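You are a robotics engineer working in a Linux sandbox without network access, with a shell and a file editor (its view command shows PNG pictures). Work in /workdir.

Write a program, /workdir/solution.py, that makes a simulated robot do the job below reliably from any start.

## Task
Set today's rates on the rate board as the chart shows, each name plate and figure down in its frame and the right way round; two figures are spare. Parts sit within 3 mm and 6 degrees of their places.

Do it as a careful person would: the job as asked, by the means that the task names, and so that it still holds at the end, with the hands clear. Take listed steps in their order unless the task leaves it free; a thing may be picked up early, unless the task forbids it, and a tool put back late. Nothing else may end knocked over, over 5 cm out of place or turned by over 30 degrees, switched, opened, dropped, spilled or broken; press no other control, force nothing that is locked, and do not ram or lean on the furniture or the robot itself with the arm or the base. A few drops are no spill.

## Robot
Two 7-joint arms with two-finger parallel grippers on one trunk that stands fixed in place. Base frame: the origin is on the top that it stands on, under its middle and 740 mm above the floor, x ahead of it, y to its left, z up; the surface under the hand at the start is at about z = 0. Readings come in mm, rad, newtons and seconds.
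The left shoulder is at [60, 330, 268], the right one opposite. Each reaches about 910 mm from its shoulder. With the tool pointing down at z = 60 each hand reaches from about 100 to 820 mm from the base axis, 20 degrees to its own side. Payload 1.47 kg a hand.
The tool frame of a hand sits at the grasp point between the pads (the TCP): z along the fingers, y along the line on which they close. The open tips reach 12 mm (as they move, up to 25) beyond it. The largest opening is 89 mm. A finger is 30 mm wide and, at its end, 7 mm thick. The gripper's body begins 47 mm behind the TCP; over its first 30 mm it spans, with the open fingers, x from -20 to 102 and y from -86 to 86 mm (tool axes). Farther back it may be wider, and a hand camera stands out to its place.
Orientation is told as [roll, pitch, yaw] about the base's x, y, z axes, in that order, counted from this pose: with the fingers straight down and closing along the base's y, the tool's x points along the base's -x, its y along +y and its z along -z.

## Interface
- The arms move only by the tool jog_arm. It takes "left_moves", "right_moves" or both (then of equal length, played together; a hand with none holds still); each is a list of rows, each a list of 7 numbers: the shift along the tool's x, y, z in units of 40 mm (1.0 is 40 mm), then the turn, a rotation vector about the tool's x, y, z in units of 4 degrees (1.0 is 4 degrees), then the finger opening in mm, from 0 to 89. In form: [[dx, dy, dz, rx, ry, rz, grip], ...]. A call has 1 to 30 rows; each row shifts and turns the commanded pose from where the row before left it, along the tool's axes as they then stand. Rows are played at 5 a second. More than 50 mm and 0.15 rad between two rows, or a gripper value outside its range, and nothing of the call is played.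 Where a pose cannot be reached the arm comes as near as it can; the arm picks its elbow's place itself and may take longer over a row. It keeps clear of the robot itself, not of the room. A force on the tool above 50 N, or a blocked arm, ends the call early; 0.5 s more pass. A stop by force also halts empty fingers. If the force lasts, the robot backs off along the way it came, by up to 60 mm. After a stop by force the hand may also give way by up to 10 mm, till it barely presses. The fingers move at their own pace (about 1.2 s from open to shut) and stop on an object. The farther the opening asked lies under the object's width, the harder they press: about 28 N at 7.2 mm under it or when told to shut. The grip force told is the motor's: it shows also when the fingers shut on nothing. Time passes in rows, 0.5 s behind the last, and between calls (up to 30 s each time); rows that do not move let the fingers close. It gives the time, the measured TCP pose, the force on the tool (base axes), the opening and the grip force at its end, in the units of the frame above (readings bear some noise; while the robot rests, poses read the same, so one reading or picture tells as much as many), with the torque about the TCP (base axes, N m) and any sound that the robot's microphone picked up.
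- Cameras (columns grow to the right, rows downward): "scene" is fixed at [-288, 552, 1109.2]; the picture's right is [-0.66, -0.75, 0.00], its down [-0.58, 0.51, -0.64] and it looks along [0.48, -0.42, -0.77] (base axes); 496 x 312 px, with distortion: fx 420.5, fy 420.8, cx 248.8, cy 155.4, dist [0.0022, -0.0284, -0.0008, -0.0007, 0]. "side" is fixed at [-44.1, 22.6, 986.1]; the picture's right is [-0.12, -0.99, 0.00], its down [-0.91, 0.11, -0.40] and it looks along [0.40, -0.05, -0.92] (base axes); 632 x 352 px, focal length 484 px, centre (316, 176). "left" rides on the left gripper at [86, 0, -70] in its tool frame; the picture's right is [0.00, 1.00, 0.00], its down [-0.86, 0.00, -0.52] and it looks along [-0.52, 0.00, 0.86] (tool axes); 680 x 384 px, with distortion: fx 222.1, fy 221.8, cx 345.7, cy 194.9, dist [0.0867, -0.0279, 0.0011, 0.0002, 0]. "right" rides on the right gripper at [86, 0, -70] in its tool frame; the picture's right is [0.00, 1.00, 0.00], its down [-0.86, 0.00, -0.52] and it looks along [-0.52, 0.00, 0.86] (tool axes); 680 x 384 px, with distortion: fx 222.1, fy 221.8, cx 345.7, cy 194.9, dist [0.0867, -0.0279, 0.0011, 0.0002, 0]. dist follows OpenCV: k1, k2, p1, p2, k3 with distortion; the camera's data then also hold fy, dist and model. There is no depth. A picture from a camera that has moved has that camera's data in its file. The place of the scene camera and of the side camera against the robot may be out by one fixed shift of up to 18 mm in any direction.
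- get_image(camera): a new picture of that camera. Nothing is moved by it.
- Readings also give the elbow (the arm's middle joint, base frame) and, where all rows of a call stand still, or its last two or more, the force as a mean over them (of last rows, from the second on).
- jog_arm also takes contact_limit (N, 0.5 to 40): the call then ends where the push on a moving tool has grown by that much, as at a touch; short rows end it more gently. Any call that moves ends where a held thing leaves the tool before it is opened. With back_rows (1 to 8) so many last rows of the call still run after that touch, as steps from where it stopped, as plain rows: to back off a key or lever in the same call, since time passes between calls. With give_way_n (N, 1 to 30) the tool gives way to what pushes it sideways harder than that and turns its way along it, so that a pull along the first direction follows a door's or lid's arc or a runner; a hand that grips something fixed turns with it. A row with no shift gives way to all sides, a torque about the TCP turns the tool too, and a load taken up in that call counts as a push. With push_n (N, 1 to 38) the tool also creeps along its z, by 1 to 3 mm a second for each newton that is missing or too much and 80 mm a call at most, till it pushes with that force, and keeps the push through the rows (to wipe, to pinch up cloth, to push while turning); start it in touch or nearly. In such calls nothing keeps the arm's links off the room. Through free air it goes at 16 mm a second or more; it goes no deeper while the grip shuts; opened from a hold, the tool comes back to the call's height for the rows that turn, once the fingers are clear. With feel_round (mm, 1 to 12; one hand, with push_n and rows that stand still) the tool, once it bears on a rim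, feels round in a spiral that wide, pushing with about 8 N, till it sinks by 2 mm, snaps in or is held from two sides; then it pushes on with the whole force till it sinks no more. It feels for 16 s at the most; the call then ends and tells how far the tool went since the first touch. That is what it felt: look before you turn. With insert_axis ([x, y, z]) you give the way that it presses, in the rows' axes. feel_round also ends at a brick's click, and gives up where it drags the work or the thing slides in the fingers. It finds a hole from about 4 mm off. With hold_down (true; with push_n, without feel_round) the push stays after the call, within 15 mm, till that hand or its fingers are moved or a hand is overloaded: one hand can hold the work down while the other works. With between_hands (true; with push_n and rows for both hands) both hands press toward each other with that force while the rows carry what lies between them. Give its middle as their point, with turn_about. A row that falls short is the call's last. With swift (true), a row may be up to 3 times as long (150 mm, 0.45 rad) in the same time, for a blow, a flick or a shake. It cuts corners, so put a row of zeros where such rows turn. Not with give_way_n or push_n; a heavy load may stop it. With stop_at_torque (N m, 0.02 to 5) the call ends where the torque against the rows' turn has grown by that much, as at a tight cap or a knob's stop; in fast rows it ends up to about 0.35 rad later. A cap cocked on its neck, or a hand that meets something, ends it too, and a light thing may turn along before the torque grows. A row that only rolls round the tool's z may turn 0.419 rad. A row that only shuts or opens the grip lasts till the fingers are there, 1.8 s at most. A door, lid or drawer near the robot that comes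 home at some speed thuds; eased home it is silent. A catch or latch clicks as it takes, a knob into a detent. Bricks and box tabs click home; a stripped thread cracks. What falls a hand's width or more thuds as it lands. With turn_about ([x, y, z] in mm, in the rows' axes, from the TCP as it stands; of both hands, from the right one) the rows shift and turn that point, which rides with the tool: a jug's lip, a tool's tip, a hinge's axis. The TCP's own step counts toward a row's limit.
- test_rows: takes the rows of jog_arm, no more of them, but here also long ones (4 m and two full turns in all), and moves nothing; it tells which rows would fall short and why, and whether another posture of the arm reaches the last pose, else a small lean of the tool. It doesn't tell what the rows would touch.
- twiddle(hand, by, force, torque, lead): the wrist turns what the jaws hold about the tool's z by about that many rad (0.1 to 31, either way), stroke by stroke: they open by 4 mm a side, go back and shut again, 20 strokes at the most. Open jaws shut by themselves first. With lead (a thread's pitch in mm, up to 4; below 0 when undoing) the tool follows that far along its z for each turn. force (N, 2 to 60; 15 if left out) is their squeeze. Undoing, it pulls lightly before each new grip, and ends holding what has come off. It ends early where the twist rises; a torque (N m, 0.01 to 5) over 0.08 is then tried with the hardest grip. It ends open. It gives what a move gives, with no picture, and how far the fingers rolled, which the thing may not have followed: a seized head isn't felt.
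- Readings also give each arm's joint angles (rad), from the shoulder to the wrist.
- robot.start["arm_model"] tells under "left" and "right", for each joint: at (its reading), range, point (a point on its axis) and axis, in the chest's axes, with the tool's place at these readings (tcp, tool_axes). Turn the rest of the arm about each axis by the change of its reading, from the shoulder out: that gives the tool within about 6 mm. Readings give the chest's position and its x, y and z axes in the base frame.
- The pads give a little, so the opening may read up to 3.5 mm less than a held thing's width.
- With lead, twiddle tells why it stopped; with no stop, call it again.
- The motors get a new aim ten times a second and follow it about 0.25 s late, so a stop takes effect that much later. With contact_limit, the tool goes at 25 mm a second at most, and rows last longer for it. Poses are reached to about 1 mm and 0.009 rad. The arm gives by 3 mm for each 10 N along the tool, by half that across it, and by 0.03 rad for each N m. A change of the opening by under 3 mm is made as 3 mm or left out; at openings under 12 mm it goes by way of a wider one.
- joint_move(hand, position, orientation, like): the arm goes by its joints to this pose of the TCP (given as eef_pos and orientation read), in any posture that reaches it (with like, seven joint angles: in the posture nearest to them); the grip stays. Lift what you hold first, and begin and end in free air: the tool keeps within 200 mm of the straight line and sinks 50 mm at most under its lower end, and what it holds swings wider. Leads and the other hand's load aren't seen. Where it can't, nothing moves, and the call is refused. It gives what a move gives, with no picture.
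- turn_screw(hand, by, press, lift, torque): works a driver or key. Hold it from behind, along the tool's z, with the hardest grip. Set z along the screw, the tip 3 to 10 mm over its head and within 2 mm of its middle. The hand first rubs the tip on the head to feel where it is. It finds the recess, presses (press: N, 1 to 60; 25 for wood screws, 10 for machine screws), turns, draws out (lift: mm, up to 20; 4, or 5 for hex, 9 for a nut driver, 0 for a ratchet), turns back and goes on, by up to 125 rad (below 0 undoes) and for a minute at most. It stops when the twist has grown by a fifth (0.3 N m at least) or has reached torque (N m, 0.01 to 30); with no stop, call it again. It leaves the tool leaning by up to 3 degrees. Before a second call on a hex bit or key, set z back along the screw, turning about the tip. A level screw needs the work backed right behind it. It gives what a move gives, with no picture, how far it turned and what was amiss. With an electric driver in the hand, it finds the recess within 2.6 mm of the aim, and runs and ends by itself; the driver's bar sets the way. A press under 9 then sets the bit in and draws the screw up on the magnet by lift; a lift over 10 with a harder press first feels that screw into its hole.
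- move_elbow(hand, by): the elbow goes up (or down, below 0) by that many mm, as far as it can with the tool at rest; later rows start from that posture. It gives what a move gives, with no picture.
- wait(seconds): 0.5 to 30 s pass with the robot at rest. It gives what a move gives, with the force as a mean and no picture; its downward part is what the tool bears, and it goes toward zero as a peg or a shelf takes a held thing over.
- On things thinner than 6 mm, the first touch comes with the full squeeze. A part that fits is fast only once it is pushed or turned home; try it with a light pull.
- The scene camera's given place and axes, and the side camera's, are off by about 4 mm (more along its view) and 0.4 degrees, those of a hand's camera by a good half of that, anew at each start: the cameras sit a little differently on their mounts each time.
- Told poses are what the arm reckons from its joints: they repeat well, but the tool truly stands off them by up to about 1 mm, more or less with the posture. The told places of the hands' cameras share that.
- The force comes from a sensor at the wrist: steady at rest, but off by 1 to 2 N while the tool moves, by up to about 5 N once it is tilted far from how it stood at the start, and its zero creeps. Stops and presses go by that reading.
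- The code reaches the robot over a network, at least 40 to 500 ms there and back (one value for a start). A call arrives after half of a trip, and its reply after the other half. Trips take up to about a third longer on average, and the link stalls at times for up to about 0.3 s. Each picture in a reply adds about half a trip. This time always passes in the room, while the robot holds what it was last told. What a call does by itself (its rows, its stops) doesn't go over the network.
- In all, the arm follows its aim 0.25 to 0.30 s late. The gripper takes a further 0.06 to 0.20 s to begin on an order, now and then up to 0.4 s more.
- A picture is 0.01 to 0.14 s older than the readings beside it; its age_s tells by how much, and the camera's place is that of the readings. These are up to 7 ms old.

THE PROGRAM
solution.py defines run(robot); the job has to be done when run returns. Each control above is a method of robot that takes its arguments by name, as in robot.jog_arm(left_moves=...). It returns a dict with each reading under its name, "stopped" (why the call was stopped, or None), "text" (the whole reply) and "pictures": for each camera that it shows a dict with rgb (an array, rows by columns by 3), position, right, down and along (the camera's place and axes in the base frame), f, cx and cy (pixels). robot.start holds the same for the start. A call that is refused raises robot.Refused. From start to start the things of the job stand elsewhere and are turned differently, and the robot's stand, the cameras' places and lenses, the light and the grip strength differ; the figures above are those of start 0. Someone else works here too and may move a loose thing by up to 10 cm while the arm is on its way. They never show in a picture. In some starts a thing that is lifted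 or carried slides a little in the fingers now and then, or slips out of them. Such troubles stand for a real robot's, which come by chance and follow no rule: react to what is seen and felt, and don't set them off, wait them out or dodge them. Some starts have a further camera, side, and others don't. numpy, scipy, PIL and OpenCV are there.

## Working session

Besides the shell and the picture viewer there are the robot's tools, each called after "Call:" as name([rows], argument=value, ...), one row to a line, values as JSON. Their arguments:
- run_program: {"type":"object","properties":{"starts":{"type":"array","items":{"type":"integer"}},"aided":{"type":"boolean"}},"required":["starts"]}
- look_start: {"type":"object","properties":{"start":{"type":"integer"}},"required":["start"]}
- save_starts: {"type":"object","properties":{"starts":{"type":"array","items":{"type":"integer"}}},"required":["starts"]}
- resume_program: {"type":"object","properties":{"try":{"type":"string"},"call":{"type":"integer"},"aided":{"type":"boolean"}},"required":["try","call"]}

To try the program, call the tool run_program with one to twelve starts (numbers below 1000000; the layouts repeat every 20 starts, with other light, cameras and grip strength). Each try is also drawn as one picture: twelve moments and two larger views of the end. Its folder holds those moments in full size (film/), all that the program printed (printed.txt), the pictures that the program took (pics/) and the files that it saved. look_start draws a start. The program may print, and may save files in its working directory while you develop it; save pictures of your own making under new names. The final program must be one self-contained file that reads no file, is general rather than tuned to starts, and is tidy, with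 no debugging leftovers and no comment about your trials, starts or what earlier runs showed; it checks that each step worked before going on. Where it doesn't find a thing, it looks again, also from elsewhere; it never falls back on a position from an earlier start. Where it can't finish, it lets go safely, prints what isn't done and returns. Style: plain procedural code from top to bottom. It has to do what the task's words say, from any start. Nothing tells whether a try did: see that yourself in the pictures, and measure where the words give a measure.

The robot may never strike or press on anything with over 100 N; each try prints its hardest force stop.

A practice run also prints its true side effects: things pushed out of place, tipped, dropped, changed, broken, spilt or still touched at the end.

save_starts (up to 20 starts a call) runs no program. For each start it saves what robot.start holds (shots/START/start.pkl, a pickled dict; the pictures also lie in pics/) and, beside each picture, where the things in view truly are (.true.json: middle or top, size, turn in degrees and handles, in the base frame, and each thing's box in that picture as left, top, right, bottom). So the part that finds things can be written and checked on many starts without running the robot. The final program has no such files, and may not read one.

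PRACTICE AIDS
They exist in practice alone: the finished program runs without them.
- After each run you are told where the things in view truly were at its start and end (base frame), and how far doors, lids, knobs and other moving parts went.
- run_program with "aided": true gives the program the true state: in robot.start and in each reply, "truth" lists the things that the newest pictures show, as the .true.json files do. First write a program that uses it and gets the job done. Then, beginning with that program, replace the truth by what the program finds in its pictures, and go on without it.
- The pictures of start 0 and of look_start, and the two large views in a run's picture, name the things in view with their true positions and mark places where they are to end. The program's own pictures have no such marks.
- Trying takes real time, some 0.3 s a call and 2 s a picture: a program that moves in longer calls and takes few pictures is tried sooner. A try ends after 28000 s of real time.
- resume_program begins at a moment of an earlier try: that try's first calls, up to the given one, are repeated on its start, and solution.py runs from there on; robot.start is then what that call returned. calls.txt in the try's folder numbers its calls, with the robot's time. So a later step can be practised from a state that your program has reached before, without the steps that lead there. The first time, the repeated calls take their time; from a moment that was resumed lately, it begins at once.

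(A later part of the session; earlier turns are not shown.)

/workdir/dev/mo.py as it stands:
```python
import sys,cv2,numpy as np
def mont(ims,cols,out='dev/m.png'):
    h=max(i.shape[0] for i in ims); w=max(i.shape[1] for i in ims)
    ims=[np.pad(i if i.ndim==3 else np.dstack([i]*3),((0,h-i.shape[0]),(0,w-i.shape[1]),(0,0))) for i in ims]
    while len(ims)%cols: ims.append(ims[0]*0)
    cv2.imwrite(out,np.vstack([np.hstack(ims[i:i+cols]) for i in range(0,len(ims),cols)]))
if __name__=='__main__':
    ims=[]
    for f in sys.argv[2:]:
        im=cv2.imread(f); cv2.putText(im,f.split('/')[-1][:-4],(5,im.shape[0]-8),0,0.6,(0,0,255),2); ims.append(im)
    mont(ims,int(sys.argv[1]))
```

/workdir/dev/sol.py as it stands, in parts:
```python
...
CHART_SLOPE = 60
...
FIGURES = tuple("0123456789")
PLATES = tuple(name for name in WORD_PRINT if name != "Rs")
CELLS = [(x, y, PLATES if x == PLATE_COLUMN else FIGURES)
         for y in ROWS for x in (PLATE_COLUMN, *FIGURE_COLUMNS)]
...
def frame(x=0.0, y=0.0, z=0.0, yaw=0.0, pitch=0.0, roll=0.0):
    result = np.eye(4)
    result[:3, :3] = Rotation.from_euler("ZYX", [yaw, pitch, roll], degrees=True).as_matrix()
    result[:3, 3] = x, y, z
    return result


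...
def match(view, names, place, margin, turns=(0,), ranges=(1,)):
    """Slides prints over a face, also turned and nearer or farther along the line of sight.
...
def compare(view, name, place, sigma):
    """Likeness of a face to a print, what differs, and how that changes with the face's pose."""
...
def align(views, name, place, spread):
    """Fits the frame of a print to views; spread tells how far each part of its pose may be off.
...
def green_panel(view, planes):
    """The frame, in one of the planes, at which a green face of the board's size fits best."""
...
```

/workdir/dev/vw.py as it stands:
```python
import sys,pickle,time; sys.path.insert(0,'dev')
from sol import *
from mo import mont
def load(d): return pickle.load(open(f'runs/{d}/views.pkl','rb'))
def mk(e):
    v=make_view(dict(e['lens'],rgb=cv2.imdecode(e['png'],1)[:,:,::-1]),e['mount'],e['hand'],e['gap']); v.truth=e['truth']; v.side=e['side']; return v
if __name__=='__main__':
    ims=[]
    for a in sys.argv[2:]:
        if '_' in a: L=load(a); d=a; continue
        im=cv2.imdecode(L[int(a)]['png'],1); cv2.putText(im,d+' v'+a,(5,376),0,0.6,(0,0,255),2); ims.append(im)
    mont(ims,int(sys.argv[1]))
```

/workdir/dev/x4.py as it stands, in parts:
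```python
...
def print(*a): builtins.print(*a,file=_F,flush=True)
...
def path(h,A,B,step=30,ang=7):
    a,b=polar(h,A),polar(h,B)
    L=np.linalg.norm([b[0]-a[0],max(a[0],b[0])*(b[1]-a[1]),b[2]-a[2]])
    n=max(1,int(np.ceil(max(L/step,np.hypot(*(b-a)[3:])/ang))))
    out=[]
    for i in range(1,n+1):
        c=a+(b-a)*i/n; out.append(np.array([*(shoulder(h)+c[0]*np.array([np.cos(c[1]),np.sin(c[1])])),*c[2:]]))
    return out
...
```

Call:
run_program(starts=[101,223,346,469,574,697,718,828,931,1055,1172,1287])

```text
start 101: the program ran to its end; ended at 592 s after 437 calls; force stops 0; side effects: none; picture: runs/019_start101/film.png
truly, at the start (base frame, mm): rate board middle [333.0, 80.0, 11.0], turned -90.0 degrees; roasted gram plate middle [304.0, 352.0, 13.0], turned -88.0 degrees; ratlami sev plate middle [246.0, 359.0, 13.0], turned -92.0 degrees; aloo sev plate middle [420.0, 353.0, 13.0], turned -89.0 degrees; gathiya plate middle [362.0, 357.0, 13.0], turned -91.0 degrees; figure one tile middle [362.0, -215.0, 13.0], turned -88.0 degrees; figure six tile middle [177.0, -295.0, 9.0], turned 12.0 degrees; figure two tile middle [420.0, -153.0, 13.0], turned -85.0 degrees; figure seven tile middle [246.0, -153.0, 13.0], turned -95.0 degrees; figure two tile middle [285.0, -271.0, 13.0], turned 43.0 degrees; figure four tile middle [420.0, -215.0, 13.0], turned -83.0 degrees; figure three tile middle [304.0, -153.0, 13.0], turned -99.0 degrees; figure five tile middle [362.0, -277.0, 13.0], turned -84.0 degrees; figure eight tile middle [304.0, -215.0, 13.0], turned -85.0 degrees; figure tray middle [333.0, -215.0, 7.0], turned -90.0 degrees; figure zero tile middle [246.0, -215.0, 13.0], turned -91.0 degrees
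truly, at the end (base frame, mm): rate board middle [333.0, 80.0, 11.0], turned -90.0 degrees; roasted gram plate middle [404.0, 149.0, 25.0], turned -90.0 degrees; ratlami sev plate middle [347.0, 148.0, 25.0], turned -90.0 degrees; aloo sev plate middle [289.0, 149.0, 25.0], turned -90.0 degrees; gathiya plate middle [231.0, 148.0, 25.0], turned -89.0 degrees; figure one tile middle [405.0, 25.0, 25.0], turned -90.0 degrees; figure six tile middle [405.0, -30.0, 25.0], turned -90.0 degrees; figure two tile middle [347.0, 24.0, 25.0], turned -90.0 degrees; figure seven tile middle [348.0, -30.0, 25.0], turned -90.0 degrees; figure two tile middle [289.0, 24.0, 25.0], turned -90.0 degrees; figure four tile middle [289.0, -29.0, 25.0], turned -90.0 degrees; figure three tile middle [231.0, 24.0, 25.0], turned -90.0 degrees; figure five tile middle [232.0, -31.0, 25.0], turned -90.0 degrees; name plate tray middle [333.0, 355.0, 7.0], turned -90.0 degrees; figure eight tile middle [304.0, -215.0, 13.0], turned -85.0 degrees; figure tray middle [333.0, -215.0, 7.0], turned -90.0 degrees
The rates are set as the chart shows.

start 223: the program ran to its end; ended at 643 s after 430 calls; force stops 0; side effects: none; picture: runs/019_start223/film.png
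truly, at the start (base frame, mm): rate board middle [283.0, 30.0, 11.0], turned -90.0 degrees; roasted gram plate middle [254.0, 302.0, 13.0], turned -88.0 degrees; ratlami sev plate middle [196.0, 309.0, 13.0], turned -92.0 degrees; aloo sev plate middle [370.0, 303.0, 13.0], turned -89.0 degrees; gathiya plate middle [312.0, 307.0, 13.0], turned -91.0 degrees; figure one tile middle [312.0, -265.0, 13.0], turned -88.0 degrees; figure six tile middle [196.0, -327.0, 13.0], turned -83.0 degrees; figure two tile middle [370.0, -203.0, 13.0], turned -85.0 degrees; figure seven tile middle [196.0, -203.0, 13.0], turned -95.0 degrees; figure two tile middle [254.0, -327.0, 13.0], turned -94.0 degrees; figure four tile middle [370.0, -265.0, 13.0], turned -83.0 degrees; figure three tile middle [254.0, -203.0, 13.0], turned -99.0 degrees; figure five tile middle [312.0, -327.0, 13.0], turned -84.0 degrees; rate chart middle [578.0, 30.0, 132.0], turned -90.0 degrees; figure tray middle [283.0, -265.0, 7.0], turned -90.0 degrees; figure eight tile middle [254.0, -265.0, 13.0], turned -85.0 degrees
truly, at the end (base frame, mm): rate board middle [283.0, 30.0, 11.0], turned -90.0 degrees; roasted gram plate middle [354.0, 97.0, 25.0], turned -90.0 degrees; ratlami sev plate middle [297.0, 98.0, 25.0], turned -90.0 degrees; aloo sev plate middle [238.0, 97.0, 25.0], turned -90.0 degrees; gathiya plate middle [181.0, 98.0, 25.0], turned -90.0 degrees; figure one tile middle [355.0, -26.0, 25.0], turned -90.0 degrees; figure six tile middle [355.0, -79.0, 25.0], turned -90.0 degrees; figure two tile middle [296.0, -26.0, 25.0], turned -90.0 degrees; figure seven tile middle [297.0, -80.0, 25.0], turned -90.0 degrees; figure two tile middle [239.0, -25.0, 25.0], turned -90.0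 degrees; figure four tile middle [239.0, -80.0, 25.0], turned -90.0 degrees; figure three tile middle [181.0, -26.0, 25.0], turned -90.0 degrees; figure five tile middle [180.0, -81.0, 25.0], turned -90.0 degrees; name plate tray middle [283.0, 305.0, 7.0], turned -90.0 degrees; figure eight tile middle [254.0, -265.0, 13.0], turned -85.0 degrees; figure tray middle [283.0, -265.0, 7.0], turned -90.0 degrees
The rates are set as the chart shows.

start 346: the program ran to its end; ended at 517 s after 413 calls; force stops 0; side effects: none; picture: runs/019_start346/film.png
truly, at the start (base frame, mm): rate board middle [333.0, 80.0, 11.0], turned -90.0 degrees; roasted gram plate middle [304.0, 352.0, 13.0], turned -88.0 degrees; ratlami sev plate middle [246.0, 359.0, 13.0], turned -92.0 degrees; aloo sev plate middle [420.0, 353.0, 13.0], turned -89.0 degrees; gathiya plate middle [362.0, 357.0, 13.0], turned -91.0 degrees; figure one tile middle [362.0, -215.0, 13.0], turned -88.0 degrees; figure six tile middle [223.0, -299.0, 13.0], turned -102.0 degrees; figure two tile middle [420.0, -153.0, 13.0], turned -85.0 degrees; figure seven tile middle [246.0, -153.0, 13.0], turned -95.0 degrees; figure two tile middle [169.0, -225.0, 9.0], turned 134.0 degrees; figure four tile middle [420.0, -215.0, 13.0], turned -83.0 degrees; figure three tile middle [304.0, -153.0, 13.0], turned -99.0 degrees; figure five tile middle [362.0, -277.0, 13.0], turned -84.0 degrees; rate chart middle [628.0, 80.0, 132.0], turned -90.0 degrees; figure tray middle [333.0, -215.0, 7.0], turned -90.0 degrees; figure eight tile middle [304.0, -215.0, 13.0], turned -85.0 degrees
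truly, at the end (base frame, mm): rate board middle [333.0, 80.0, 11.0], turned -90.0 degrees; roasted gram plate middle [404.0, 148.0, 25.0], turned -90.0 degrees; ratlami sev plate middle [347.0, 148.0, 25.0], turned -90.0 degrees; aloo sev plate middle [288.0, 147.0, 25.0], turned -90.0 degrees; gathiya plate middle [231.0, 149.0, 25.0], turned -90.0 degrees; figure one tile middle [404.0, 24.0, 25.0], turned -90.0 degrees; figure six tile middle [404.0, -31.0, 25.0], turned -90.0 degrees; figure two tile middle [347.0, 24.0, 25.0], turned -90.0 degrees; figure seven tile middle [347.0, -30.0, 25.0], turned -90.0 degrees; figure two tile middle [289.0, 24.0, 25.0], turned -90.0 degrees; figure four tile middle [289.0, -30.0, 25.0], turned -90.0 degrees; figure three tile middle [231.0, 25.0, 25.0], turned -90.0 degrees; figure five tile middle [231.0, -31.0, 25.0], turned -90.0 degrees; name plate tray middle [333.0, 355.0, 7.0], turned -90.0 degrees; figure eight tile middle [304.0, -215.0, 13.0], turned -85.0 degrees; figure tray middle [333.0, -215.0, 7.0], turned -90.0 degrees
The rates are set as the chart shows.

start 469: the program ran to its end; ended at 557 s after 386 calls; force stops 0; side effects: none; picture: runs/019_start469/film.png
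truly, at the start (base frame, mm): rate board middle [333.0, 80.0, 11.0], turned -90.0 degrees; roasted gram plate middle [304.0, 352.0, 13.0], turned -88.0 degrees; ratlami sev plate middle [246.0, 359.0, 13.0], turned -92.0 degrees; aloo sev plate middle [420.0, 353.0, 13.0], turned -89.0 degrees; gathiya plate middle [362.0, 357.0, 13.0], turned -91.0 degrees; figure one tile middle [362.0, -215.0, 13.0], turned -88.0 degrees; figure six tile middle [291.0, -286.0, 13.0], turned -152.0 degrees; figure two tile middle [420.0, -153.0, 13.0], turned -85.0 degrees; figure seven tile middle [246.0, -153.0, 13.0], turned -95.0 degrees; figure two tile middle [176.0, -198.0, 9.0], turned -76.0 degrees; figure four tile middle [420.0, -215.0, 13.0], turned -83.0 degrees; figure three tile middle [304.0, -153.0, 13.0], turned -99.0 degrees; figure five tile middle [362.0, -277.0, 13.0], turned -84.0 degrees; figure eight tile middle [304.0, -215.0, 13.0], turned -85.0 degrees; figure tray middle [333.0, -215.0, 7.0], turned -90.0 degrees; rate chart middle [628.0, 80.0, 132.0], turned -90.0 degrees
truly, at the end (base frame, mm): rate board middle [333.0, 80.0, 11.0], turned -90.0 degrees; roasted gram plate middle [405.0, 149.0, 25.0], turned -90.0 degrees; ratlami sev plate middle [347.0, 148.0, 25.0], turned -90.0 degrees; aloo sev plate middle [289.0, 147.0, 25.0], turned -90.0 degrees; gathiya plate middle [231.0, 148.0, 25.0], turned -90.0 degrees; figure one tile middle [405.0, 25.0, 25.0], turned -90.0 degrees; figure six tile middle [405.0, -30.0, 25.0], turned -90.0 degrees; figure two tile middle [347.0, 24.0, 25.0], turned -90.0 degrees; figure seven tile middle [347.0, -30.0, 25.0], turned -90.0 degrees; figure two tile middle [288.0, 24.0, 25.0], turned -90.0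 degrees; figure four tile middle [289.0, -29.0, 25.0], turned -90.0 degrees; figure three tile middle [231.0, 25.0, 25.0], turned -90.0 degrees; figure five tile middle [232.0, -31.0, 25.0], turned -90.0 degrees; name plate tray middle [333.0, 355.0, 7.0], turned -90.0 degrees; figure eight tile middle [304.0, -215.0, 13.0], turned -85.0 degrees; figure tray middle [333.0, -215.0, 7.0], turned -90.0 degrees
The rates are set as the chart shows.

start 574: the program ran to its end; ended at 579 s after 387 calls; force stops 0; side effects: none; picture: runs/019_start574/film.png
truly, at the start (base frame, mm): rate board middle [283.0, 80.0, 11.0], turned -90.0 degrees; roasted gram plate middle [254.0, 352.0, 13.0], turned -88.0 degrees; ratlami sev plate middle [196.0, 359.0, 13.0], turned -92.0 degrees; aloo sev plate middle [370.0, 353.0, 13.0], turned -89.0 degrees; gathiya plate middle [312.0, 357.0, 13.0], turned -91.0 degrees; figure one tile middle [312.0, -215.0, 13.0], turned -88.0 degrees; figure six tile middle [190.0, -285.0, 13.0], turned -156.0 degrees; figure two tile middle [370.0, -153.0, 13.0], turned -85.0 degrees; figure seven tile middle [196.0, -153.0, 13.0], turned -95.0 degrees; figure two tile middle [254.0, -277.0, 13.0], turned -94.0 degrees; figure four tile middle [370.0, -215.0, 13.0], turned -83.0 degrees; figure three tile middle [254.0, -153.0, 13.0], turned -99.0 degrees; figure five tile middle [312.0, -277.0, 13.0], turned -84.0 degrees; rate chart middle [578.0, 80.0, 132.0], turned -90.0 degrees; figure tray middle [283.0, -215.0, 7.0], turned -90.0 degrees; figure eight tile middle [254.0, -215.0, 13.0], turned -85.0 degrees
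truly, at the end (base frame, mm): rate board middle [283.0, 80.0, 11.0], turned -90.0 degrees; roasted gram plate middle [354.0, 149.0, 25.0], turned -90.0 degrees; ratlami sev plate middle [297.0, 148.0, 25.0], turned -90.0 degrees; aloo sev plate middle [239.0, 148.0, 25.0], turned -90.0 degrees; gathiya plate middle [180.0, 148.0, 25.0], turned -90.0 degrees; figure one tile middle [356.0, 24.0, 25.0], turned -90.0 degrees; figure six tile middle [354.0, -30.0, 25.0], turned -90.0 degrees; figure two tile middle [297.0, 25.0, 25.0], turned -90.0 degrees; figure seven tile middle [297.0, -30.0, 25.0], turned -90.0 degrees; figure two tile middle [240.0, 25.0, 25.0], turned -90.0 degrees; figure four tile middle [240.0, -30.0, 25.0], turned -90.0 degrees; figure three tile middle [181.0, 24.0, 25.0], turned -90.0 degrees; figure five tile middle [181.0, -30.0, 25.0], turned -90.0 degrees; name plate tray middle [283.0, 355.0, 7.0], turned -90.0 degrees; figure eight tile middle [254.0, -215.0, 13.0], turned -85.0 degrees; figure tray middle [283.0, -215.0, 7.0], turned -90.0 degrees
The rates are set as the chart shows.

start 697: the program ran to its end; ended at 746 s after 413 calls; force stops 0; side effects: none; picture: runs/019_start697/film.png
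truly, at the start (base frame, mm): rate board middle [333.0, 80.0, 11.0], turned -90.0 degrees; roasted gram plate middle [304.0, 352.0, 13.0], turned -88.0 degrees; ratlami sev plate middle [246.0, 359.0, 13.0], turned -92.0 degrees; aloo sev plate middle [420.0, 353.0, 13.0], turned -89.0 degrees; gathiya plate middle [362.0, 357.0, 13.0], turned -91.0 degrees; figure one tile middle [367.0, -228.0, 13.0], turned -88.0 degrees; figure six tile middle [251.0, -288.0, 13.0], turned -84.0 degrees; figure two tile middle [426.0, -166.0, 13.0], turned -86.0 degrees; figure seven tile middle [252.0, -164.0, 13.0], turned -96.0 degrees; figure two tile middle [169.0, -226.0, 9.0], turned -60.0 degrees; figure four tile middle [425.0, -228.0, 13.0], turned -84.0 degrees; figure three tile middle [310.0, -165.0, 13.0], turned -100.0 degrees; figure five tile middle [367.0, -290.0, 13.0], turned -85.0 degrees; figure eight tile middle [309.0, -227.0, 13.0], turned -85.0 degrees; figure tray middle [338.0, -227.0, 7.0], turned -91.0 degrees; rate chart middle [628.0, 80.0, 132.0], turned -90.0 degrees
truly, at the end (base frame, mm): rate board middle [333.0, 80.0, 11.0], turned -90.0 degrees; roasted gram plate middle [404.0, 148.0, 25.0], turned -90.0 degrees; ratlami sev plate middle [347.0, 148.0, 25.0], turned -90.0 degrees; aloo sev plate middle [289.0, 148.0, 25.0], turned -90.0 degrees; gathiya plate middle [231.0, 148.0, 25.0], turned -90.0 degrees; figure one tile middle [406.0, 25.0, 25.0], turned -90.0 degrees; figure six tile middle [405.0, -30.0, 25.0], turned -90.0 degrees; figure two tile middle [347.0, 25.0, 25.0], turned -90.0 degrees; figure seven tile middle [347.0, -29.0, 25.0], turned -90.0 degrees; figure two tile middle [289.0, 24.0, 25.0], turned -90.0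 degrees; figure four tile middle [290.0, -31.0, 25.0], turned -90.0 degrees; figure three tile middle [232.0, 24.0, 25.0], turned -90.0 degrees; figure five tile middle [231.0, -30.0, 25.0], turned -90.0 degrees; name plate tray middle [333.0, 355.0, 7.0], turned -90.0 degrees; figure eight tile middle [309.0, -227.0, 13.0], turned -85.0 degrees; figure tray middle [338.0, -227.0, 7.0], turned -91.0 degrees
The rates are set as the chart shows.

start 718: the program ran to its end; ended at 587 s after 423 calls; force stops 0; side effects: none; picture: runs/019_start718/film.png
truly, at the start (base frame, mm): rate board middle [333.0, 130.0, 11.0], turned -90.0 degrees; roasted gram plate middle [304.0, 402.0, 13.0], turned -88.0 degrees; ratlami sev plate middle [246.0, 409.0, 13.0], turned -92.0 degrees; aloo sev plate middle [420.0, 403.0, 13.0], turned -89.0 degrees; gathiya plate middle [362.0, 407.0, 13.0], turned -91.0 degrees; figure one tile middle [362.0, -165.0, 13.0], turned -88.0 degrees; figure six tile middle [172.0, -188.0, 9.0], turned 4.0 degrees; figure two tile middle [420.0, -103.0, 13.0], turned -85.0 degrees; figure seven tile middle [246.0, -103.0, 13.0], turned -95.0 degrees; figure two tile middle [288.0, -235.0, 13.0], turned -29.0 degrees; figure four tile middle [420.0, -165.0, 13.0], turned -83.0 degrees; figure three tile middle [304.0, -103.0, 13.0], turned -99.0 degrees; figure five tile middle [362.0, -227.0, 13.0], turned -84.0 degrees; rate chart middle [628.0, 130.0, 132.0], turned -90.0 degrees; figure eight tile middle [304.0, -165.0, 13.0], turned -85.0 degrees; figure tray middle [333.0, -165.0, 7.0], turned -90.0 degrees
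truly, at the end (base frame, mm): rate board middle [333.0, 130.0, 11.0], turned -90.0 degrees; roasted gram plate middle [405.0, 198.0, 25.0], turned -90.0 degrees; ratlami sev plate middle [347.0, 198.0, 25.0], turned -90.0 degrees; aloo sev plate middle [289.0, 199.0, 25.0], turned -90.0 degrees; gathiya plate middle [230.0, 198.0, 25.0], turned -90.0 degrees; figure one tile middle [405.0, 74.0, 25.0], turned -90.0 degrees; figure six tile middle [404.0, 20.0, 25.0], turned -90.0 degrees; figure two tile middle [346.0, 74.0, 25.0], turned -90.0 degrees; figure seven tile middle [347.0, 20.0, 25.0], turned -90.0 degrees; figure two tile middle [288.0, 73.0, 25.0], turned -90.0 degrees; figure four tile middle [289.0, 20.0, 25.0], turned -90.0 degrees; figure three tile middle [232.0, 74.0, 25.0], turned -90.0 degrees; figure five tile middle [232.0, 20.0, 25.0], turned -90.0 degrees; name plate tray middle [333.0, 405.0, 7.0], turned -90.0 degrees; figure eight tile middle [304.0, -165.0, 13.0], turned -85.0 degrees; figure tray middle [333.0, -165.0, 7.0], turned -90.0 degrees
The rates are set as the chart shows.

start 828: the program ran to its end; ended at 544 s after 376 calls; force stops 0; side effects: none; picture: runs/019_start828/film.png
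truly, at the start (base frame, mm): rate board middle [333.0, 80.0, 11.0], turned -90.0 degrees; roasted gram plate middle [304.0, 352.0, 13.0], turned -88.0 degrees; ratlami sev plate middle [246.0, 359.0, 13.0], turned -92.0 degrees; aloo sev plate middle [420.0, 353.0, 13.0], turned -89.0 degrees; gathiya plate middle [362.0, 357.0, 13.0], turned -91.0 degrees; figure one tile middle [370.0, -239.0, 13.0], turned -92.0 degrees; figure six tile middle [170.0, -231.0, 9.0], turned 83.0 degrees; figure two tile middle [432.0, -182.0, 13.0], turned -89.0 degrees; figure seven tile middle [171.0, -125.0, 9.0], turned -88.0 degrees; figure two tile middle [228.0, -306.0, 13.0], turned -12.0 degrees; figure four tile middle [428.0, -243.0, 13.0], turned -87.0 degrees; figure three tile middle [317.0, -174.0, 13.0], turned -103.0 degrees; figure five tile middle [366.0, -301.0, 13.0], turned -88.0 degrees; rate chart middle [628.0, 80.0, 132.0], turned -90.0 degrees; figure eight tile middle [312.0, -235.0, 13.0], turned -89.0 degrees; figure tray middle [341.0, -237.0, 7.0], turned -94.0 degrees
truly, at the end (base frame, mm): rate board middle [333.0, 80.0, 11.0], turned -90.0 degrees; roasted gram plate middle [405.0, 148.0, 25.0], turned -90.0 degrees; ratlami sev plate middle [347.0, 148.0, 25.0], turned -90.0 degrees; aloo sev plate middle [289.0, 148.0, 25.0], turned -90.0 degrees; gathiya plate middle [231.0, 148.0, 25.0], turned -91.0 degrees; figure one tile middle [405.0, 24.0, 25.0], turned -90.0 degrees; figure six tile middle [404.0, -30.0, 25.0], turned -90.0 degrees; figure two tile middle [347.0, 24.0, 25.0], turned -90.0 degrees; figure seven tile middle [347.0, -29.0, 25.0], turned -89.0 degrees; figure two tile middle [289.0, 23.0, 25.0], turned -90.0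 degrees; figure four tile middle [290.0, -30.0, 25.0], turned -90.0 degrees; figure three tile middle [232.0, 24.0, 25.0], turned -90.0 degrees; figure five tile middle [231.0, -31.0, 25.0], turned -90.0 degrees; name plate tray middle [333.0, 355.0, 7.0], turned -90.0 degrees; figure eight tile middle [312.0, -235.0, 13.0], turned -89.0 degrees; figure tray middle [341.0, -237.0, 7.0], turned -94.0 degrees
The rates are set as the chart shows.

start 931: the program ran to its end; ended at 597 s after 401 calls; force stops 0; side effects: none; picture: runs/019_start931/film.png
truly, at the start (base frame, mm): rate board middle [283.0, 80.0, 11.0], turned -90.0 degrees; roasted gram plate middle [254.0, 352.0, 13.0], turned -88.0 degrees; ratlami sev plate middle [196.0, 359.0, 13.0], turned -92.0 degrees; aloo sev plate middle [370.0, 353.0, 13.0], turned -89.0 degrees; gathiya plate middle [312.0, 357.0, 13.0], turned -91.0 degrees; figure one tile middle [312.0, -215.0, 13.0], turned -88.0 degrees; figure six tile middle [188.0, -288.0, 13.0], turned 94.0 degrees; figure two tile middle [370.0, -153.0, 13.0], turned -85.0 degrees; figure seven tile middle [120.0, -192.0, 9.0], turned -85.0 degrees; figure two tile middle [254.0, -277.0, 13.0], turned -94.0 degrees; figure four tile middle [370.0, -215.0, 13.0], turned -83.0 degrees; figure three tile middle [254.0, -153.0, 13.0], turned -99.0 degrees; figure five tile middle [312.0, -277.0, 13.0], turned -84.0 degrees; rate chart middle [578.0, 80.0, 132.0], turned -90.0 degrees; figure tray middle [283.0, -215.0, 7.0], turned -90.0 degrees; figure eight tile middle [254.0, -215.0, 13.0], turned -85.0 degrees
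truly, at the end (base frame, mm): rate board middle [283.0, 80.0, 11.0], turned -90.0 degrees; roasted gram plate middle [355.0, 149.0, 25.0], turned -90.0 degrees; ratlami sev plate middle [296.0, 148.0, 25.0], turned -90.0 degrees; aloo sev plate middle [239.0, 148.0, 25.0], turned -90.0 degrees; gathiya plate middle [181.0, 149.0, 25.0], turned -90.0 degrees; figure one tile middle [356.0, 24.0, 25.0], turned -90.0 degrees; figure six tile middle [356.0, -30.0, 25.0], turned -90.0 degrees; figure two tile middle [297.0, 25.0, 25.0], turned -90.0 degrees; figure seven tile middle [296.0, -30.0, 25.0], turned -90.0 degrees; figure two tile middle [239.0, 24.0, 25.0], turned -90.0 degrees; figure four tile middle [239.0, -29.0, 25.0], turned -90.0 degrees; figure three tile middle [181.0, 24.0, 25.0], turned -90.0 degrees; figure five tile middle [181.0, -30.0, 25.0], turned -90.0 degrees; name plate tray middle [283.0, 355.0, 7.0], turned -90.0 degrees; figure eight tile middle [254.0, -215.0, 13.0], turned -85.0 degrees; figure tray middle [283.0, -215.0, 7.0], turned -90.0 degrees
The rates are set as the chart shows.

start 1055: the program ran to its end; ended at 655 s after 399 calls; force stops 0; side effects: none; picture: runs/019_start1055/film.png
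truly, at the start (base frame, mm): rate board middle [333.0, -20.0, 11.0], turned -90.0 degrees; roasted gram plate middle [303.0, 258.0, 13.0], turned -87.0 degrees; ratlami sev plate middle [245.0, 263.0, 13.0], turned -91.0 degrees; aloo sev plate middle [419.0, 261.0, 13.0], turned -88.0 degrees; gathiya plate middle [361.0, 264.0, 13.0], turned -90.0 degrees; figure one tile middle [362.0, -315.0, 13.0], turned -88.0 degrees; figure six tile middle [234.0, -403.0, 13.0], turned 104.0 degrees; figure two tile middle [420.0, -253.0, 13.0], turned -85.0 degrees; figure seven tile middle [175.0, -355.0, 9.0], turned 59.0 degrees; figure two tile middle [304.0, -377.0, 13.0], turned -94.0 degrees; figure four tile middle [420.0, -315.0, 13.0], turned -83.0 degrees; figure three tile middle [304.0, -253.0, 13.0], turned -99.0 degrees; figure five tile middle [362.0, -377.0, 13.0], turned -84.0 degrees; rate chart middle [629.0, -20.0, 132.0], turned -90.0 degrees; figure tray middle [333.0, -315.0, 7.0], turned -90.0 degrees; figure eight tile middle [304.0, -315.0, 13.0], turned -85.0 degrees
truly, at the end (base frame, mm): rate board middle [333.0, -20.0, 11.0], turned -90.0 degrees; roasted gram plate middle [405.0, 48.0, 25.0], turned -90.0 degrees; ratlami sev plate middle [346.0, 48.0, 25.0], turned -90.0 degrees; aloo sev plate middle [289.0, 47.0, 25.0], turned -90.0 degrees; gathiya plate middle [231.0, 49.0, 25.0], turned -90.0 degrees; figure one tile middle [406.0, -75.0, 25.0], turned -90.0 degrees; figure six tile middle [405.0, -129.0, 25.0], turned -90.0 degrees; figure two tile middle [347.0, -75.0, 25.0], turned -90.0 degrees; figure seven tile middle [348.0, -130.0, 25.0], turned -90.0 degrees; figure two tile middle [288.0, -75.0, 25.0], turned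 -90.0 degrees; figure four tile middle [289.0, -129.0, 25.0], turned -90.0 degrees; figure three tile middle [232.0, -76.0, 25.0], turned -90.0 degrees; figure five tile middle [232.0, -131.0, 25.0], turned -90.0 degrees; figure eight tile middle [304.0, -315.0, 13.0], turned -85.0 degrees; figure tray middle [333.0, -315.0, 7.0], turned -90.0 degrees; figure zero tile middle [246.0, -315.0, 13.0], turned -91.0 degrees
The rates are set as the chart shows.

start 1172: the program ran to its end; ended at 832 s after 542 calls; force stops 0; side effects: none; picture: runs/019_start1172/film.png
truly, at the start (base frame, mm): rate board middle [333.0, 30.0, 11.0], turned -90.0 degrees; roasted gram plate middle [299.0, 324.0, 13.0], turned -90.0 degrees; ratlami sev plate middle [241.0, 334.0, 13.0], turned -94.0 degrees; aloo sev plate middle [415.0, 320.0, 13.0], turned -91.0 degrees; gathiya plate middle [357.0, 327.0, 13.0], turned -93.0 degrees; figure one tile middle [362.0, -265.0, 13.0], turned -88.0 degrees; figure six tile middle [171.0, -298.0, 9.0], turned -125.0 degrees; figure two tile middle [420.0, -203.0, 13.0], turned -85.0 degrees; figure seven tile middle [246.0, -203.0, 13.0], turned -95.0 degrees; figure two tile middle [304.0, -327.0, 13.0], turned -94.0 degrees; figure four tile middle [420.0, -265.0, 13.0], turned -83.0 degrees; figure three tile middle [304.0, -203.0, 13.0], turned -99.0 degrees; figure five tile middle [362.0, -327.0, 13.0], turned -84.0 degrees; rate chart middle [628.0, 30.0, 132.0], turned -90.0 degrees; figure tray middle [333.0, -265.0, 7.0], turned -90.0 degrees; figure eight tile middle [304.0, -265.0, 13.0], turned -85.0 degrees
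truly, at the end (base frame, mm): rate board middle [333.0, 30.0, 11.0], turned -90.0 degrees; roasted gram plate middle [405.0, 98.0, 25.0], turned -90.0 degrees; ratlami sev plate middle [347.0, 98.0, 25.0], turned -90.0 degrees; aloo sev plate middle [289.0, 97.0, 25.0], turned -90.0 degrees; gathiya plate middle [230.0, 99.0, 25.0], turned -90.0 degrees; figure one tile middle [405.0, -26.0, 25.0], turned -90.0 degrees; figure six tile middle [405.0, -80.0, 25.0], turned -90.0 degrees; figure two tile middle [346.0, -25.0, 25.0], turned -90.0 degrees; figure seven tile middle [347.0, -79.0, 25.0], turned -90.0 degrees; figure two tile middle [289.0, -25.0, 25.0], turned -90.0 degrees; figure four tile middle [289.0, -80.0, 25.0], turned -90.0 degrees; figure three tile middle [232.0, -26.0, 25.0], turned -90.0 degrees; figure five tile middle [231.0, -79.0, 25.0], turned -90.0 degrees; name plate tray middle [328.0, 326.0, 7.0], turned -92.0 degrees; figure eight tile middle [304.0, -265.0, 13.0], turned -85.0 degrees; figure tray middle [333.0, -265.0, 7.0], turned -90.0 degrees
The rates are set as the chart shows.

start 1287: the program ran to its end; ended at 530 s after 395 calls; force stops 0; side effects: none; picture: runs/019_start1287/film.png
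truly, at the start (base frame, mm): rate board middle [333.0, 80.0, 11.0], turned -90.0 degrees; roasted gram plate middle [301.0, 379.0, 13.0], turned -85.0 degrees; ratlami sev plate middle [242.0, 383.0, 13.0], turned -89.0 degrees; aloo sev plate middle [417.0, 387.0, 13.0], turned -86.0 degrees; gathiya plate middle [358.0, 387.0, 13.0], turned -88.0 degrees; figure one tile middle [363.0, -237.0, 13.0], turned -91.0 degrees; figure six tile middle [280.0, -293.0, 13.0], turned 160.0 degrees; figure two tile middle [425.0, -178.0, 13.0], turned -88.0 degrees; figure seven tile middle [251.0, -169.0, 13.0], turned -98.0 degrees; figure two tile middle [170.0, -285.0, 9.0], turned -139.0 degrees; figure four tile middle [421.0, -240.0, 13.0], turned -86.0 degrees; figure three tile middle [309.0, -172.0, 13.0], turned -102.0 degrees; figure five tile middle [360.0, -299.0, 13.0], turned -87.0 degrees; rate chart middle [628.0, 80.0, 132.0], turned -90.0 degrees; figure tray middle [334.0, -235.0, 7.0], turned -93.0 degrees; figure eight tile middle [305.0, -234.0, 13.0], turned -88.0 degrees
truly, at the end (base frame, mm): rate board middle [333.0, 80.0, 11.0], turned -90.0 degrees; roasted gram plate middle [405.0, 149.0, 25.0], turned -91.0 degrees; ratlami sev plate middle [347.0, 149.0, 25.0], turned -90.0 degrees; aloo sev plate middle [288.0, 149.0, 25.0], turned -90.0 degrees; gathiya plate middle [231.0, 148.0, 25.0], turned -90.0 degrees; figure one tile middle [405.0, 24.0, 25.0], turned -90.0 degrees; figure six tile middle [405.0, -30.0, 25.0], turned -90.0 degrees; figure two tile middle [347.0, 23.0, 25.0], turned -90.0 degrees; figure seven tile middle [347.0, -31.0, 25.0], turned -90.0 degrees; figure two tile middle [289.0, 24.0, 25.0], turned -90.0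 degrees; figure four tile middle [290.0, -30.0, 25.0], turned -90.0 degrees; figure three tile middle [231.0, 24.0, 25.0], turned -90.0 degrees; figure five tile middle [231.0, -30.0, 25.0], turned -90.0 degrees; name plate tray middle [330.0, 384.0, 7.0], turned -87.0 degrees; figure eight tile middle [305.0, -234.0, 13.0], turned -88.0 degrees; figure tray middle [334.0, -235.0, 7.0], turned -93.0 degrees
The rates are set as the chart shows.
```

```bash
cd /workdir; for d in runs/019_*; do echo "== $d chart $(grep -c chart_in $d/out.txt) mount $(grep -c fit_mount $d/out.txt) board $(grep -c board_in $d/out.txt) rim $(grep lower $d/out.txt | awk '$5>3.5' | wc -l) nomark $(grep -c FAILED $d/out.txt)"; grep -v '  short' $d/out.txt | grep -E 'STOP|SOUND|REF|UNREA|False|None|printed_face|slide_clear|Trace' | cut -c1-135; done
```

```text
== runs/019_start101 chart 2 mount 2 board 1 rim 1 nomark 2
  82.9 #50   STOP jog_arm stopped in row 4 (left hand): the held thing left the tool; the commanded pose is now the measured one
 300.6 #214 take False v63 176.6 -296.0 18.4 12.7 0.0 0.0 gap 47.6 held None seen None doubted 
== runs/019_start1055 chart 4 mount 2 board 1 rim 2 nomark 2
== runs/019_start1172 chart 2 mount 2 board 1 rim 1 nomark 2
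 135.0 #71 take False v24 241.0 333.5 22.4 -94.7 0.0 0.0 gap 48.0 held None seen None doubted 
 158.7 #86 examine left Ratlami Sev None last v30 241.0 333.5 22.4 -94.7 0.0 0.0 
 385.7 #226 take False v64 172.0 -297.1 18.5 -123.9 0.0 0.0 gap 35.6 held None seen None doubted 
 416.7 #249 take False v67 172.2 -297.1 18.2 -124.0 0.0 0.0 gap 35.6 held -6.0 0.0 -30.1 -90.0 -0.0 25.0 seen None  
 440.2 #272 take False v70 172.4 -296.8 18.7 -123.7 0.0 0.0 gap 48.0 held None seen None doubted 
 469.0 #298 take False v73 172.2 -297.1 18.3 -124.3 0.0 0.0 gap 48.4 held 1.6 -0.0 -25.5 180.0 25.0 0.0 seen None  
 500.5 #328 slide_clear True 156.2 -269.2 18.7 -123.7 0.0 0.0
== runs/019_start1287 chart 2 mount 2 board 1 rim 3 nomark 0
== runs/019_start223 chart 2 mount 2 board 1 rim 0 nomark 2
  90.0 #53   STOP jog_arm stopped in row 4 (left hand): the held thing left the tool; the commanded pose is now the measured one
 156.5 #100 take False v34 196.9 309.5 21.6 -92.4 0.0 0.0 gap 48.1 held None seen None doubted 
== runs/019_start346 chart 2 mount 2 board 1 rim 0 nomark 2
 154.7 #111   STOP jog_arm stopped in row 4 (left hand): the held thing left the tool; the commanded pose is now the measured one
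== runs/019_start469 chart 2 mount 2 board 1 rim 0 nomark 2
== runs/019_start574 chart 2 mount 2 board 1 rim 0 nomark 2
== runs/019_start697 chart 2 mount 2 board 1 rim 0 nomark 4
  90.8 #42 take False v17 302.2 352.5 22.1 -88.0 0.0 0.5 gap 48.1 held None seen None doubted 
 389.9 #205 take False v59 250.6 -288.7 22.4 -83.2 0.0 0.0 gap 44.0 held -8.4 -0.0 -28.4 -90.0 0.0 0.0 seen None  
== runs/019_start718 chart 2 mount 2 board 1 rim 3 nomark 0
 447.5 #318   STOP jog_arm stopped in row 2 (right hand): the held thing left the tool; the commanded pose is now the measured one
 456.2 #326 sits_in False 1.4 0.4 3.3 3.9 -11.3 0.0
 463.5 #331 sits_in False 1.2 0.5 3.1 4.5 -12.1 0.0
== runs/019_start828 chart 2 mount 2 board 1 rim 0 nomark 0
== runs/019_start931 chart 2 mount 2 board 1 rim 3 nomark 2
```

```bash
cd /workdir && grep chart_in runs/019_start1055/out.txt; for s in 1287 718 931 1055; do echo == $s; grep -E 'take|follow_slide|lower|sits_in' runs/019_start$s/out.txt | awk '/take/{t=$0; out=""; hit=0} /follow_slide/{out=out" held("$6","$8","$10")"} /lower/{out=out" h="$5; if($5>3.5)hit=1} /sits_in/{if(hit){split(t,a," "); print a[1],a[5],"held0",a[15],a[17],a[18],a[19],out,"->",$4,$5,$6}; hit=0}'; done; grep -v '  short' runs/019_start697/out.txt | awk '$1>370 && $1<420' | cut -c1-150;  python3 dev/vw.py 2 019_start1055 1 2 019_start697 17 019_start1172 64
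```

```text
   8.6 #5 chart_in v1 600.9 -20.8 120.6 -90.0 -0.0 60.0 ?16Rat27Alo24Gat35
  12.1 #7 chart_in v2 602.4 -19.6 120.7 -90.0 -0.0 60.0 Roa16Rat27Alo24Gat35
  15.9 #9 chart_in v3 602.0 -20.0 122.8 -90.0 -0.0 60.0 ?16Rat27Alo24Gat35
  20.4 #11 chart_in v4 601.2 -21.0 120.7 -90.0 -0.0 60.0 Roa16Rat27Alo24Gat35
== 1287
116.9 v26 held0 0.4 -14.2 0.0 0.0  held(0.4,-14.2,0.0) h=4.0 held(0.4,-14.2,0.0) h=0.6 -> True -1.2 -0.0
422.5 v85 held0 0.1 -14.6 -180.0 0.0  held(2.2,-16.1,0.5) h=5.4 held(2.2,-16.1,0.5) h=8.0 held(2.2,-16.1,0.5) h=2.0 -> True 0.3 0.7
== 718
430.3 v84 held0 0.0 -15.1 -180.0 0.0  held(2.2,-16.8,1.2) h=8.7 held(2.2,-16.8,1.2) h=8.3 -> False 1.4 0.4
517.4 v99 held0 0.3 -14.6 -180.0 0.0  held(0.3,-14.6,0.0) h=3.8 held(0.3,-14.6,0.0) h=0.4 -> True 0.1 0.7
== 931
209.9 v41 held0 -0.3 -14.9 -0.0 0.0  held(-0.3,-14.9,0.0) h=4.7 held(-0.3,-14.9,0.0) h=2.5 -> True -0.7 -0.5
397.4 v72 held0 1.7 -16.9 -90.0 -0.0  held(4.5,-17.0,1.2) h=7.0 held(4.5,-17.0,1.2) h=6.7 held(4.5,-17.0,1.2) h=1.2 -> True -0.1 -0.2
== 1055
433.9 v73 held0 9.3 -13.1 90.0 0.0  held(9.3,-13.1,0.0) h=3.7 held(9.3,-13.1,0.0) h=1.2 -> True -0.3 0.4
614.6 v102 held0 -0.3 -14.2 -180.0 0.0  held(-0.3,-14.2,0.0) h=3.6 held(-0.3,-14.2,0.0) h=0.4 -> True 0.6 0.3
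 375.5 #198 examine right 6 ['v57', 'v58'] last v58 250.5 -288.9 22.2 -83.3 0.0 0.0 
 378.6 #200 choose_grasp [90, 8, 0, 14] 405.5 -31.6 34.0 -90.1 0.0 0.0 hand 413.5 -31.6 48.7 -0.1 0.0 0.0
 389.9 #205 take False v59 250.6 -288.7 22.4 -83.2 0.0 0.0 gap 44.0 held -8.4 -0.0 -28.4 -90.0 0.0 0.0 seen None  
 400.4 #212 examine right 6 ['v60', 'v61'] last v61 250.8 -288.7 22.6 -83.4 0.0 0.0 
 403.3 #214 choose_grasp [180, 0, 15, 6] 405.5 -31.6 34.0 -90.1 0.0 0.0 hand 405.5 -28.2 49.7 89.9 15.0 0.0
 415.4 #221 take True v63 250.7 -288.7 22.5 -83.4 0.0 0.0 gap 34.0 held 0.3 0.0 -15.3 -180.0 15.0 0.0 seen 1.4 0.1 -14.0 179.8 14.7 -0.6  
```

View /workdir/dev/m.png

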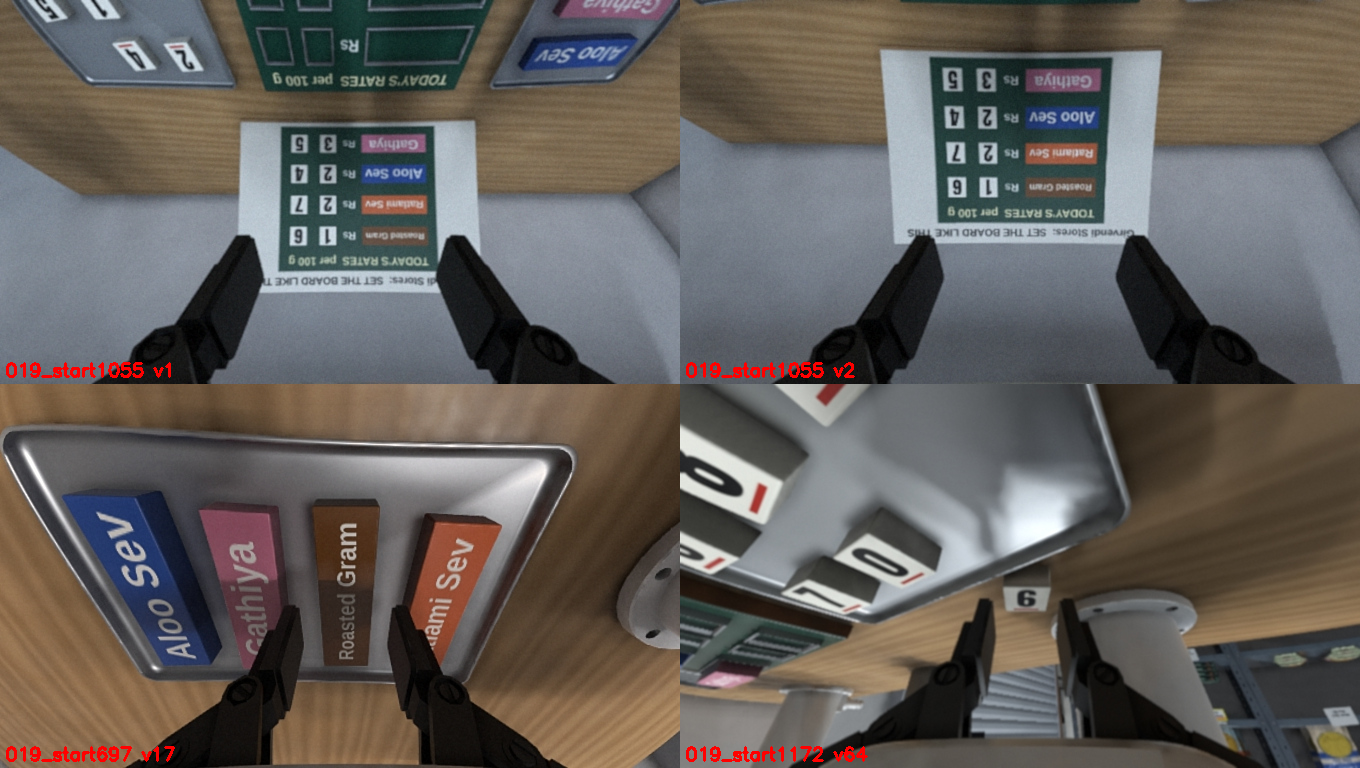

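```bash
cd /workdir && cat > dev/t7.py <<'E'
import sys,glob,re; sys.path.insert(0,'dev')
import sol
from sol import *
from vw import load,mk
from multiprocessing import Pool
def one(d):
    V=load(d[5:]); o=[]
    for i in (1,2):
        v=mk(V[i])
        chart=green_panel(v,[frame(x, 0, 120, yaw, 0, CHART_SLOPE) for x in range(470, 800, 10) for yaw in range(-120, -59, 5)])
        R=[]
        for x,y,kind in CELLS:
            prints = PLATES if kind == PLATES else ["chart " + name for name in FIGURES]
            G=match(v, prints, chart @ frame(x, y), (10, 10), (0,), (0.9, 0.93, 0.96, 1))
            F=sorted([(align([v],n,p,(20,20,20,5,3,3))[0],compare(v,n,p,1.5)[0],n) for _,n,p in G[:3]])[::-1]
            R.append((F[0][0],F[0][1],F[1][0],F[0][2]))
        o.append('Roa %.2f r%.2f riv %.2f dig %.2f ratio %.1f'%(*R[0][:3],min(r[0] for r in R if 'chart' in r[3]),min((1-r[2])/(1-r[0]) for r in R if 'chart' in r[3])))
    return d[14:],o
if __name__=='__main__':
    D={d.split('start')[1]:d for d in sorted(glob.glob('runs/01[0349]_*'))}
    for r in Pool(4).map(one,D.values()): print(r[0],*r[1],sep=' | ')
E
OMP_NUM_THREADS=1 python3 dev/t7.py
```

```text
0 | Roa 0.86 r0.95 riv 0.42 dig 0.96 ratio 2.4 | Roa 0.88 r0.93 riv 0.42 dig 0.97 ratio 2.6
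11 | Roa 0.90 r0.93 riv 0.38 dig 0.97 ratio 2.4 | Roa 0.91 r0.95 riv 0.41 dig 0.98 ratio 4.1
12 | Roa 0.91 r0.93 riv 0.40 dig 0.98 ratio 3.2 | Roa 0.93 r0.91 riv 0.36 dig 0.98 ratio 4.0
15 | Roa 0.82 r0.93 riv 0.39 dig 0.94 ratio 2.4 | Roa 0.86 r0.94 riv 0.41 dig 0.96 ratio 2.3
4 | Roa 0.93 r0.96 riv 0.40 dig 0.97 ratio 2.9 | Roa 0.94 r0.96 riv 0.35 dig 0.97 ratio 3.9
5 | Roa 0.86 r0.93 riv 0.43 dig 0.96 ratio 2.3 | Roa 0.90 r0.93 riv 0.40 dig 0.97 ratio 4.5
7 | Roa 0.80 r0.92 riv 0.41 dig 0.93 ratio 2.1 | Roa 0.83 r0.95 riv 0.41 dig 0.96 ratio 3.1
8 | Roa 0.93 r0.95 riv 0.41 dig 0.97 ratio 3.0 | Roa 0.95 r0.95 riv 0.32 dig 0.98 ratio 5.0
10 | Roa 0.87 r0.91 riv 0.40 dig 0.96 ratio 2.8 | Roa 0.91 r0.93 riv 0.37 dig 0.97 ratio 2.8
19 | Roa 0.92 r0.93 riv 0.41 dig 0.96 ratio 2.8 | Roa 0.92 r0.96 riv 0.38 dig 0.98 ratio 2.6
2 | Roa 0.92 r0.96 riv 0.41 dig 0.97 ratio 2.7 | Roa 0.92 r0.95 riv 0.40 dig 0.98 ratio 2.6
13 | Roa 0.88 r0.94 riv 0.40 dig 0.97 ratio 2.7 | Roa 0.91 r0.95 riv 0.39 dig 0.96 ratio 2.7
16 | Roa 0.91 r0.93 riv 0.42 dig 0.97 ratio 2.5 | Roa 0.93 r0.96 riv 0.35 dig 0.97 ratio 4.5
101 | Roa 0.89 r0.95 riv 0.41 dig 0.97 ratio 3.0 | Roa 0.91 r0.96 riv 0.38 dig 0.98 ratio 2.8
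1055 | Roa 0.80 r0.94 riv 0.39 dig 0.94 ratio 2.1 | Roa 0.83 r0.95 riv 0.41 dig 0.96 ratio 2.7
1172 | Roa 0.83 r0.92 riv 0.44 dig 0.94 ratio 2.2 | Roa 0.85 r0.93 riv 0.42 dig 0.97 ratio 3.0
1287 | Roa 0.93 r0.95 riv 0.39 dig 0.98 ratio 3.9 | Roa 0.94 r0.93 riv 0.36 dig 0.98 ratio 5.1
223 | Roa 0.85 r0.94 riv 0.41 dig 0.96 ratio 3.2 | Roa 0.88 r0.93 riv 0.39 dig 0.96 ratio 3.9
346 | Roa 0.94 r0.94 riv 0.39 dig 0.97 ratio 3.6 | Roa 0.94 r0.93 riv 0.28 dig 0.96 ratio 2.9
469 | Roa 0.93 r0.97 riv 0.40 dig 0.97 ratio 3.5 | Roa 0.93 r0.95 riv 0.38 dig 0.98 ratio 3.6
574 | Roa 0.82 r0.92 riv 0.40 dig 0.93 ratio 1.9 | Roa 0.85 r0.94 riv 0.42 dig 0.97 ratio 2.9
697 | Roa 0.93 r0.93 riv 0.38 dig 0.97 ratio 2.7 | Roa 0.94 r0.96 riv 0.29 dig 0.98 ratio 3.5
718 | Roa 0.89 r0.95 riv 0.44 dig 0.97 ratio 3.1 | Roa 0.90 r0.95 riv 0.40 dig 0.97 ratio 3.9
828 | Roa 0.90 r0.96 riv 0.41 dig 0.97 ratio 3.2 | Roa 0.93 r0.94 riv 0.38 dig 0.98 ratio 2.9
931 | Roa 0.91 r0.95 riv 0.41 dig 0.97 ratio 2.9 | Roa 0.94 r0.95 riv 0.33 dig 0.98 ratio 3.9
```

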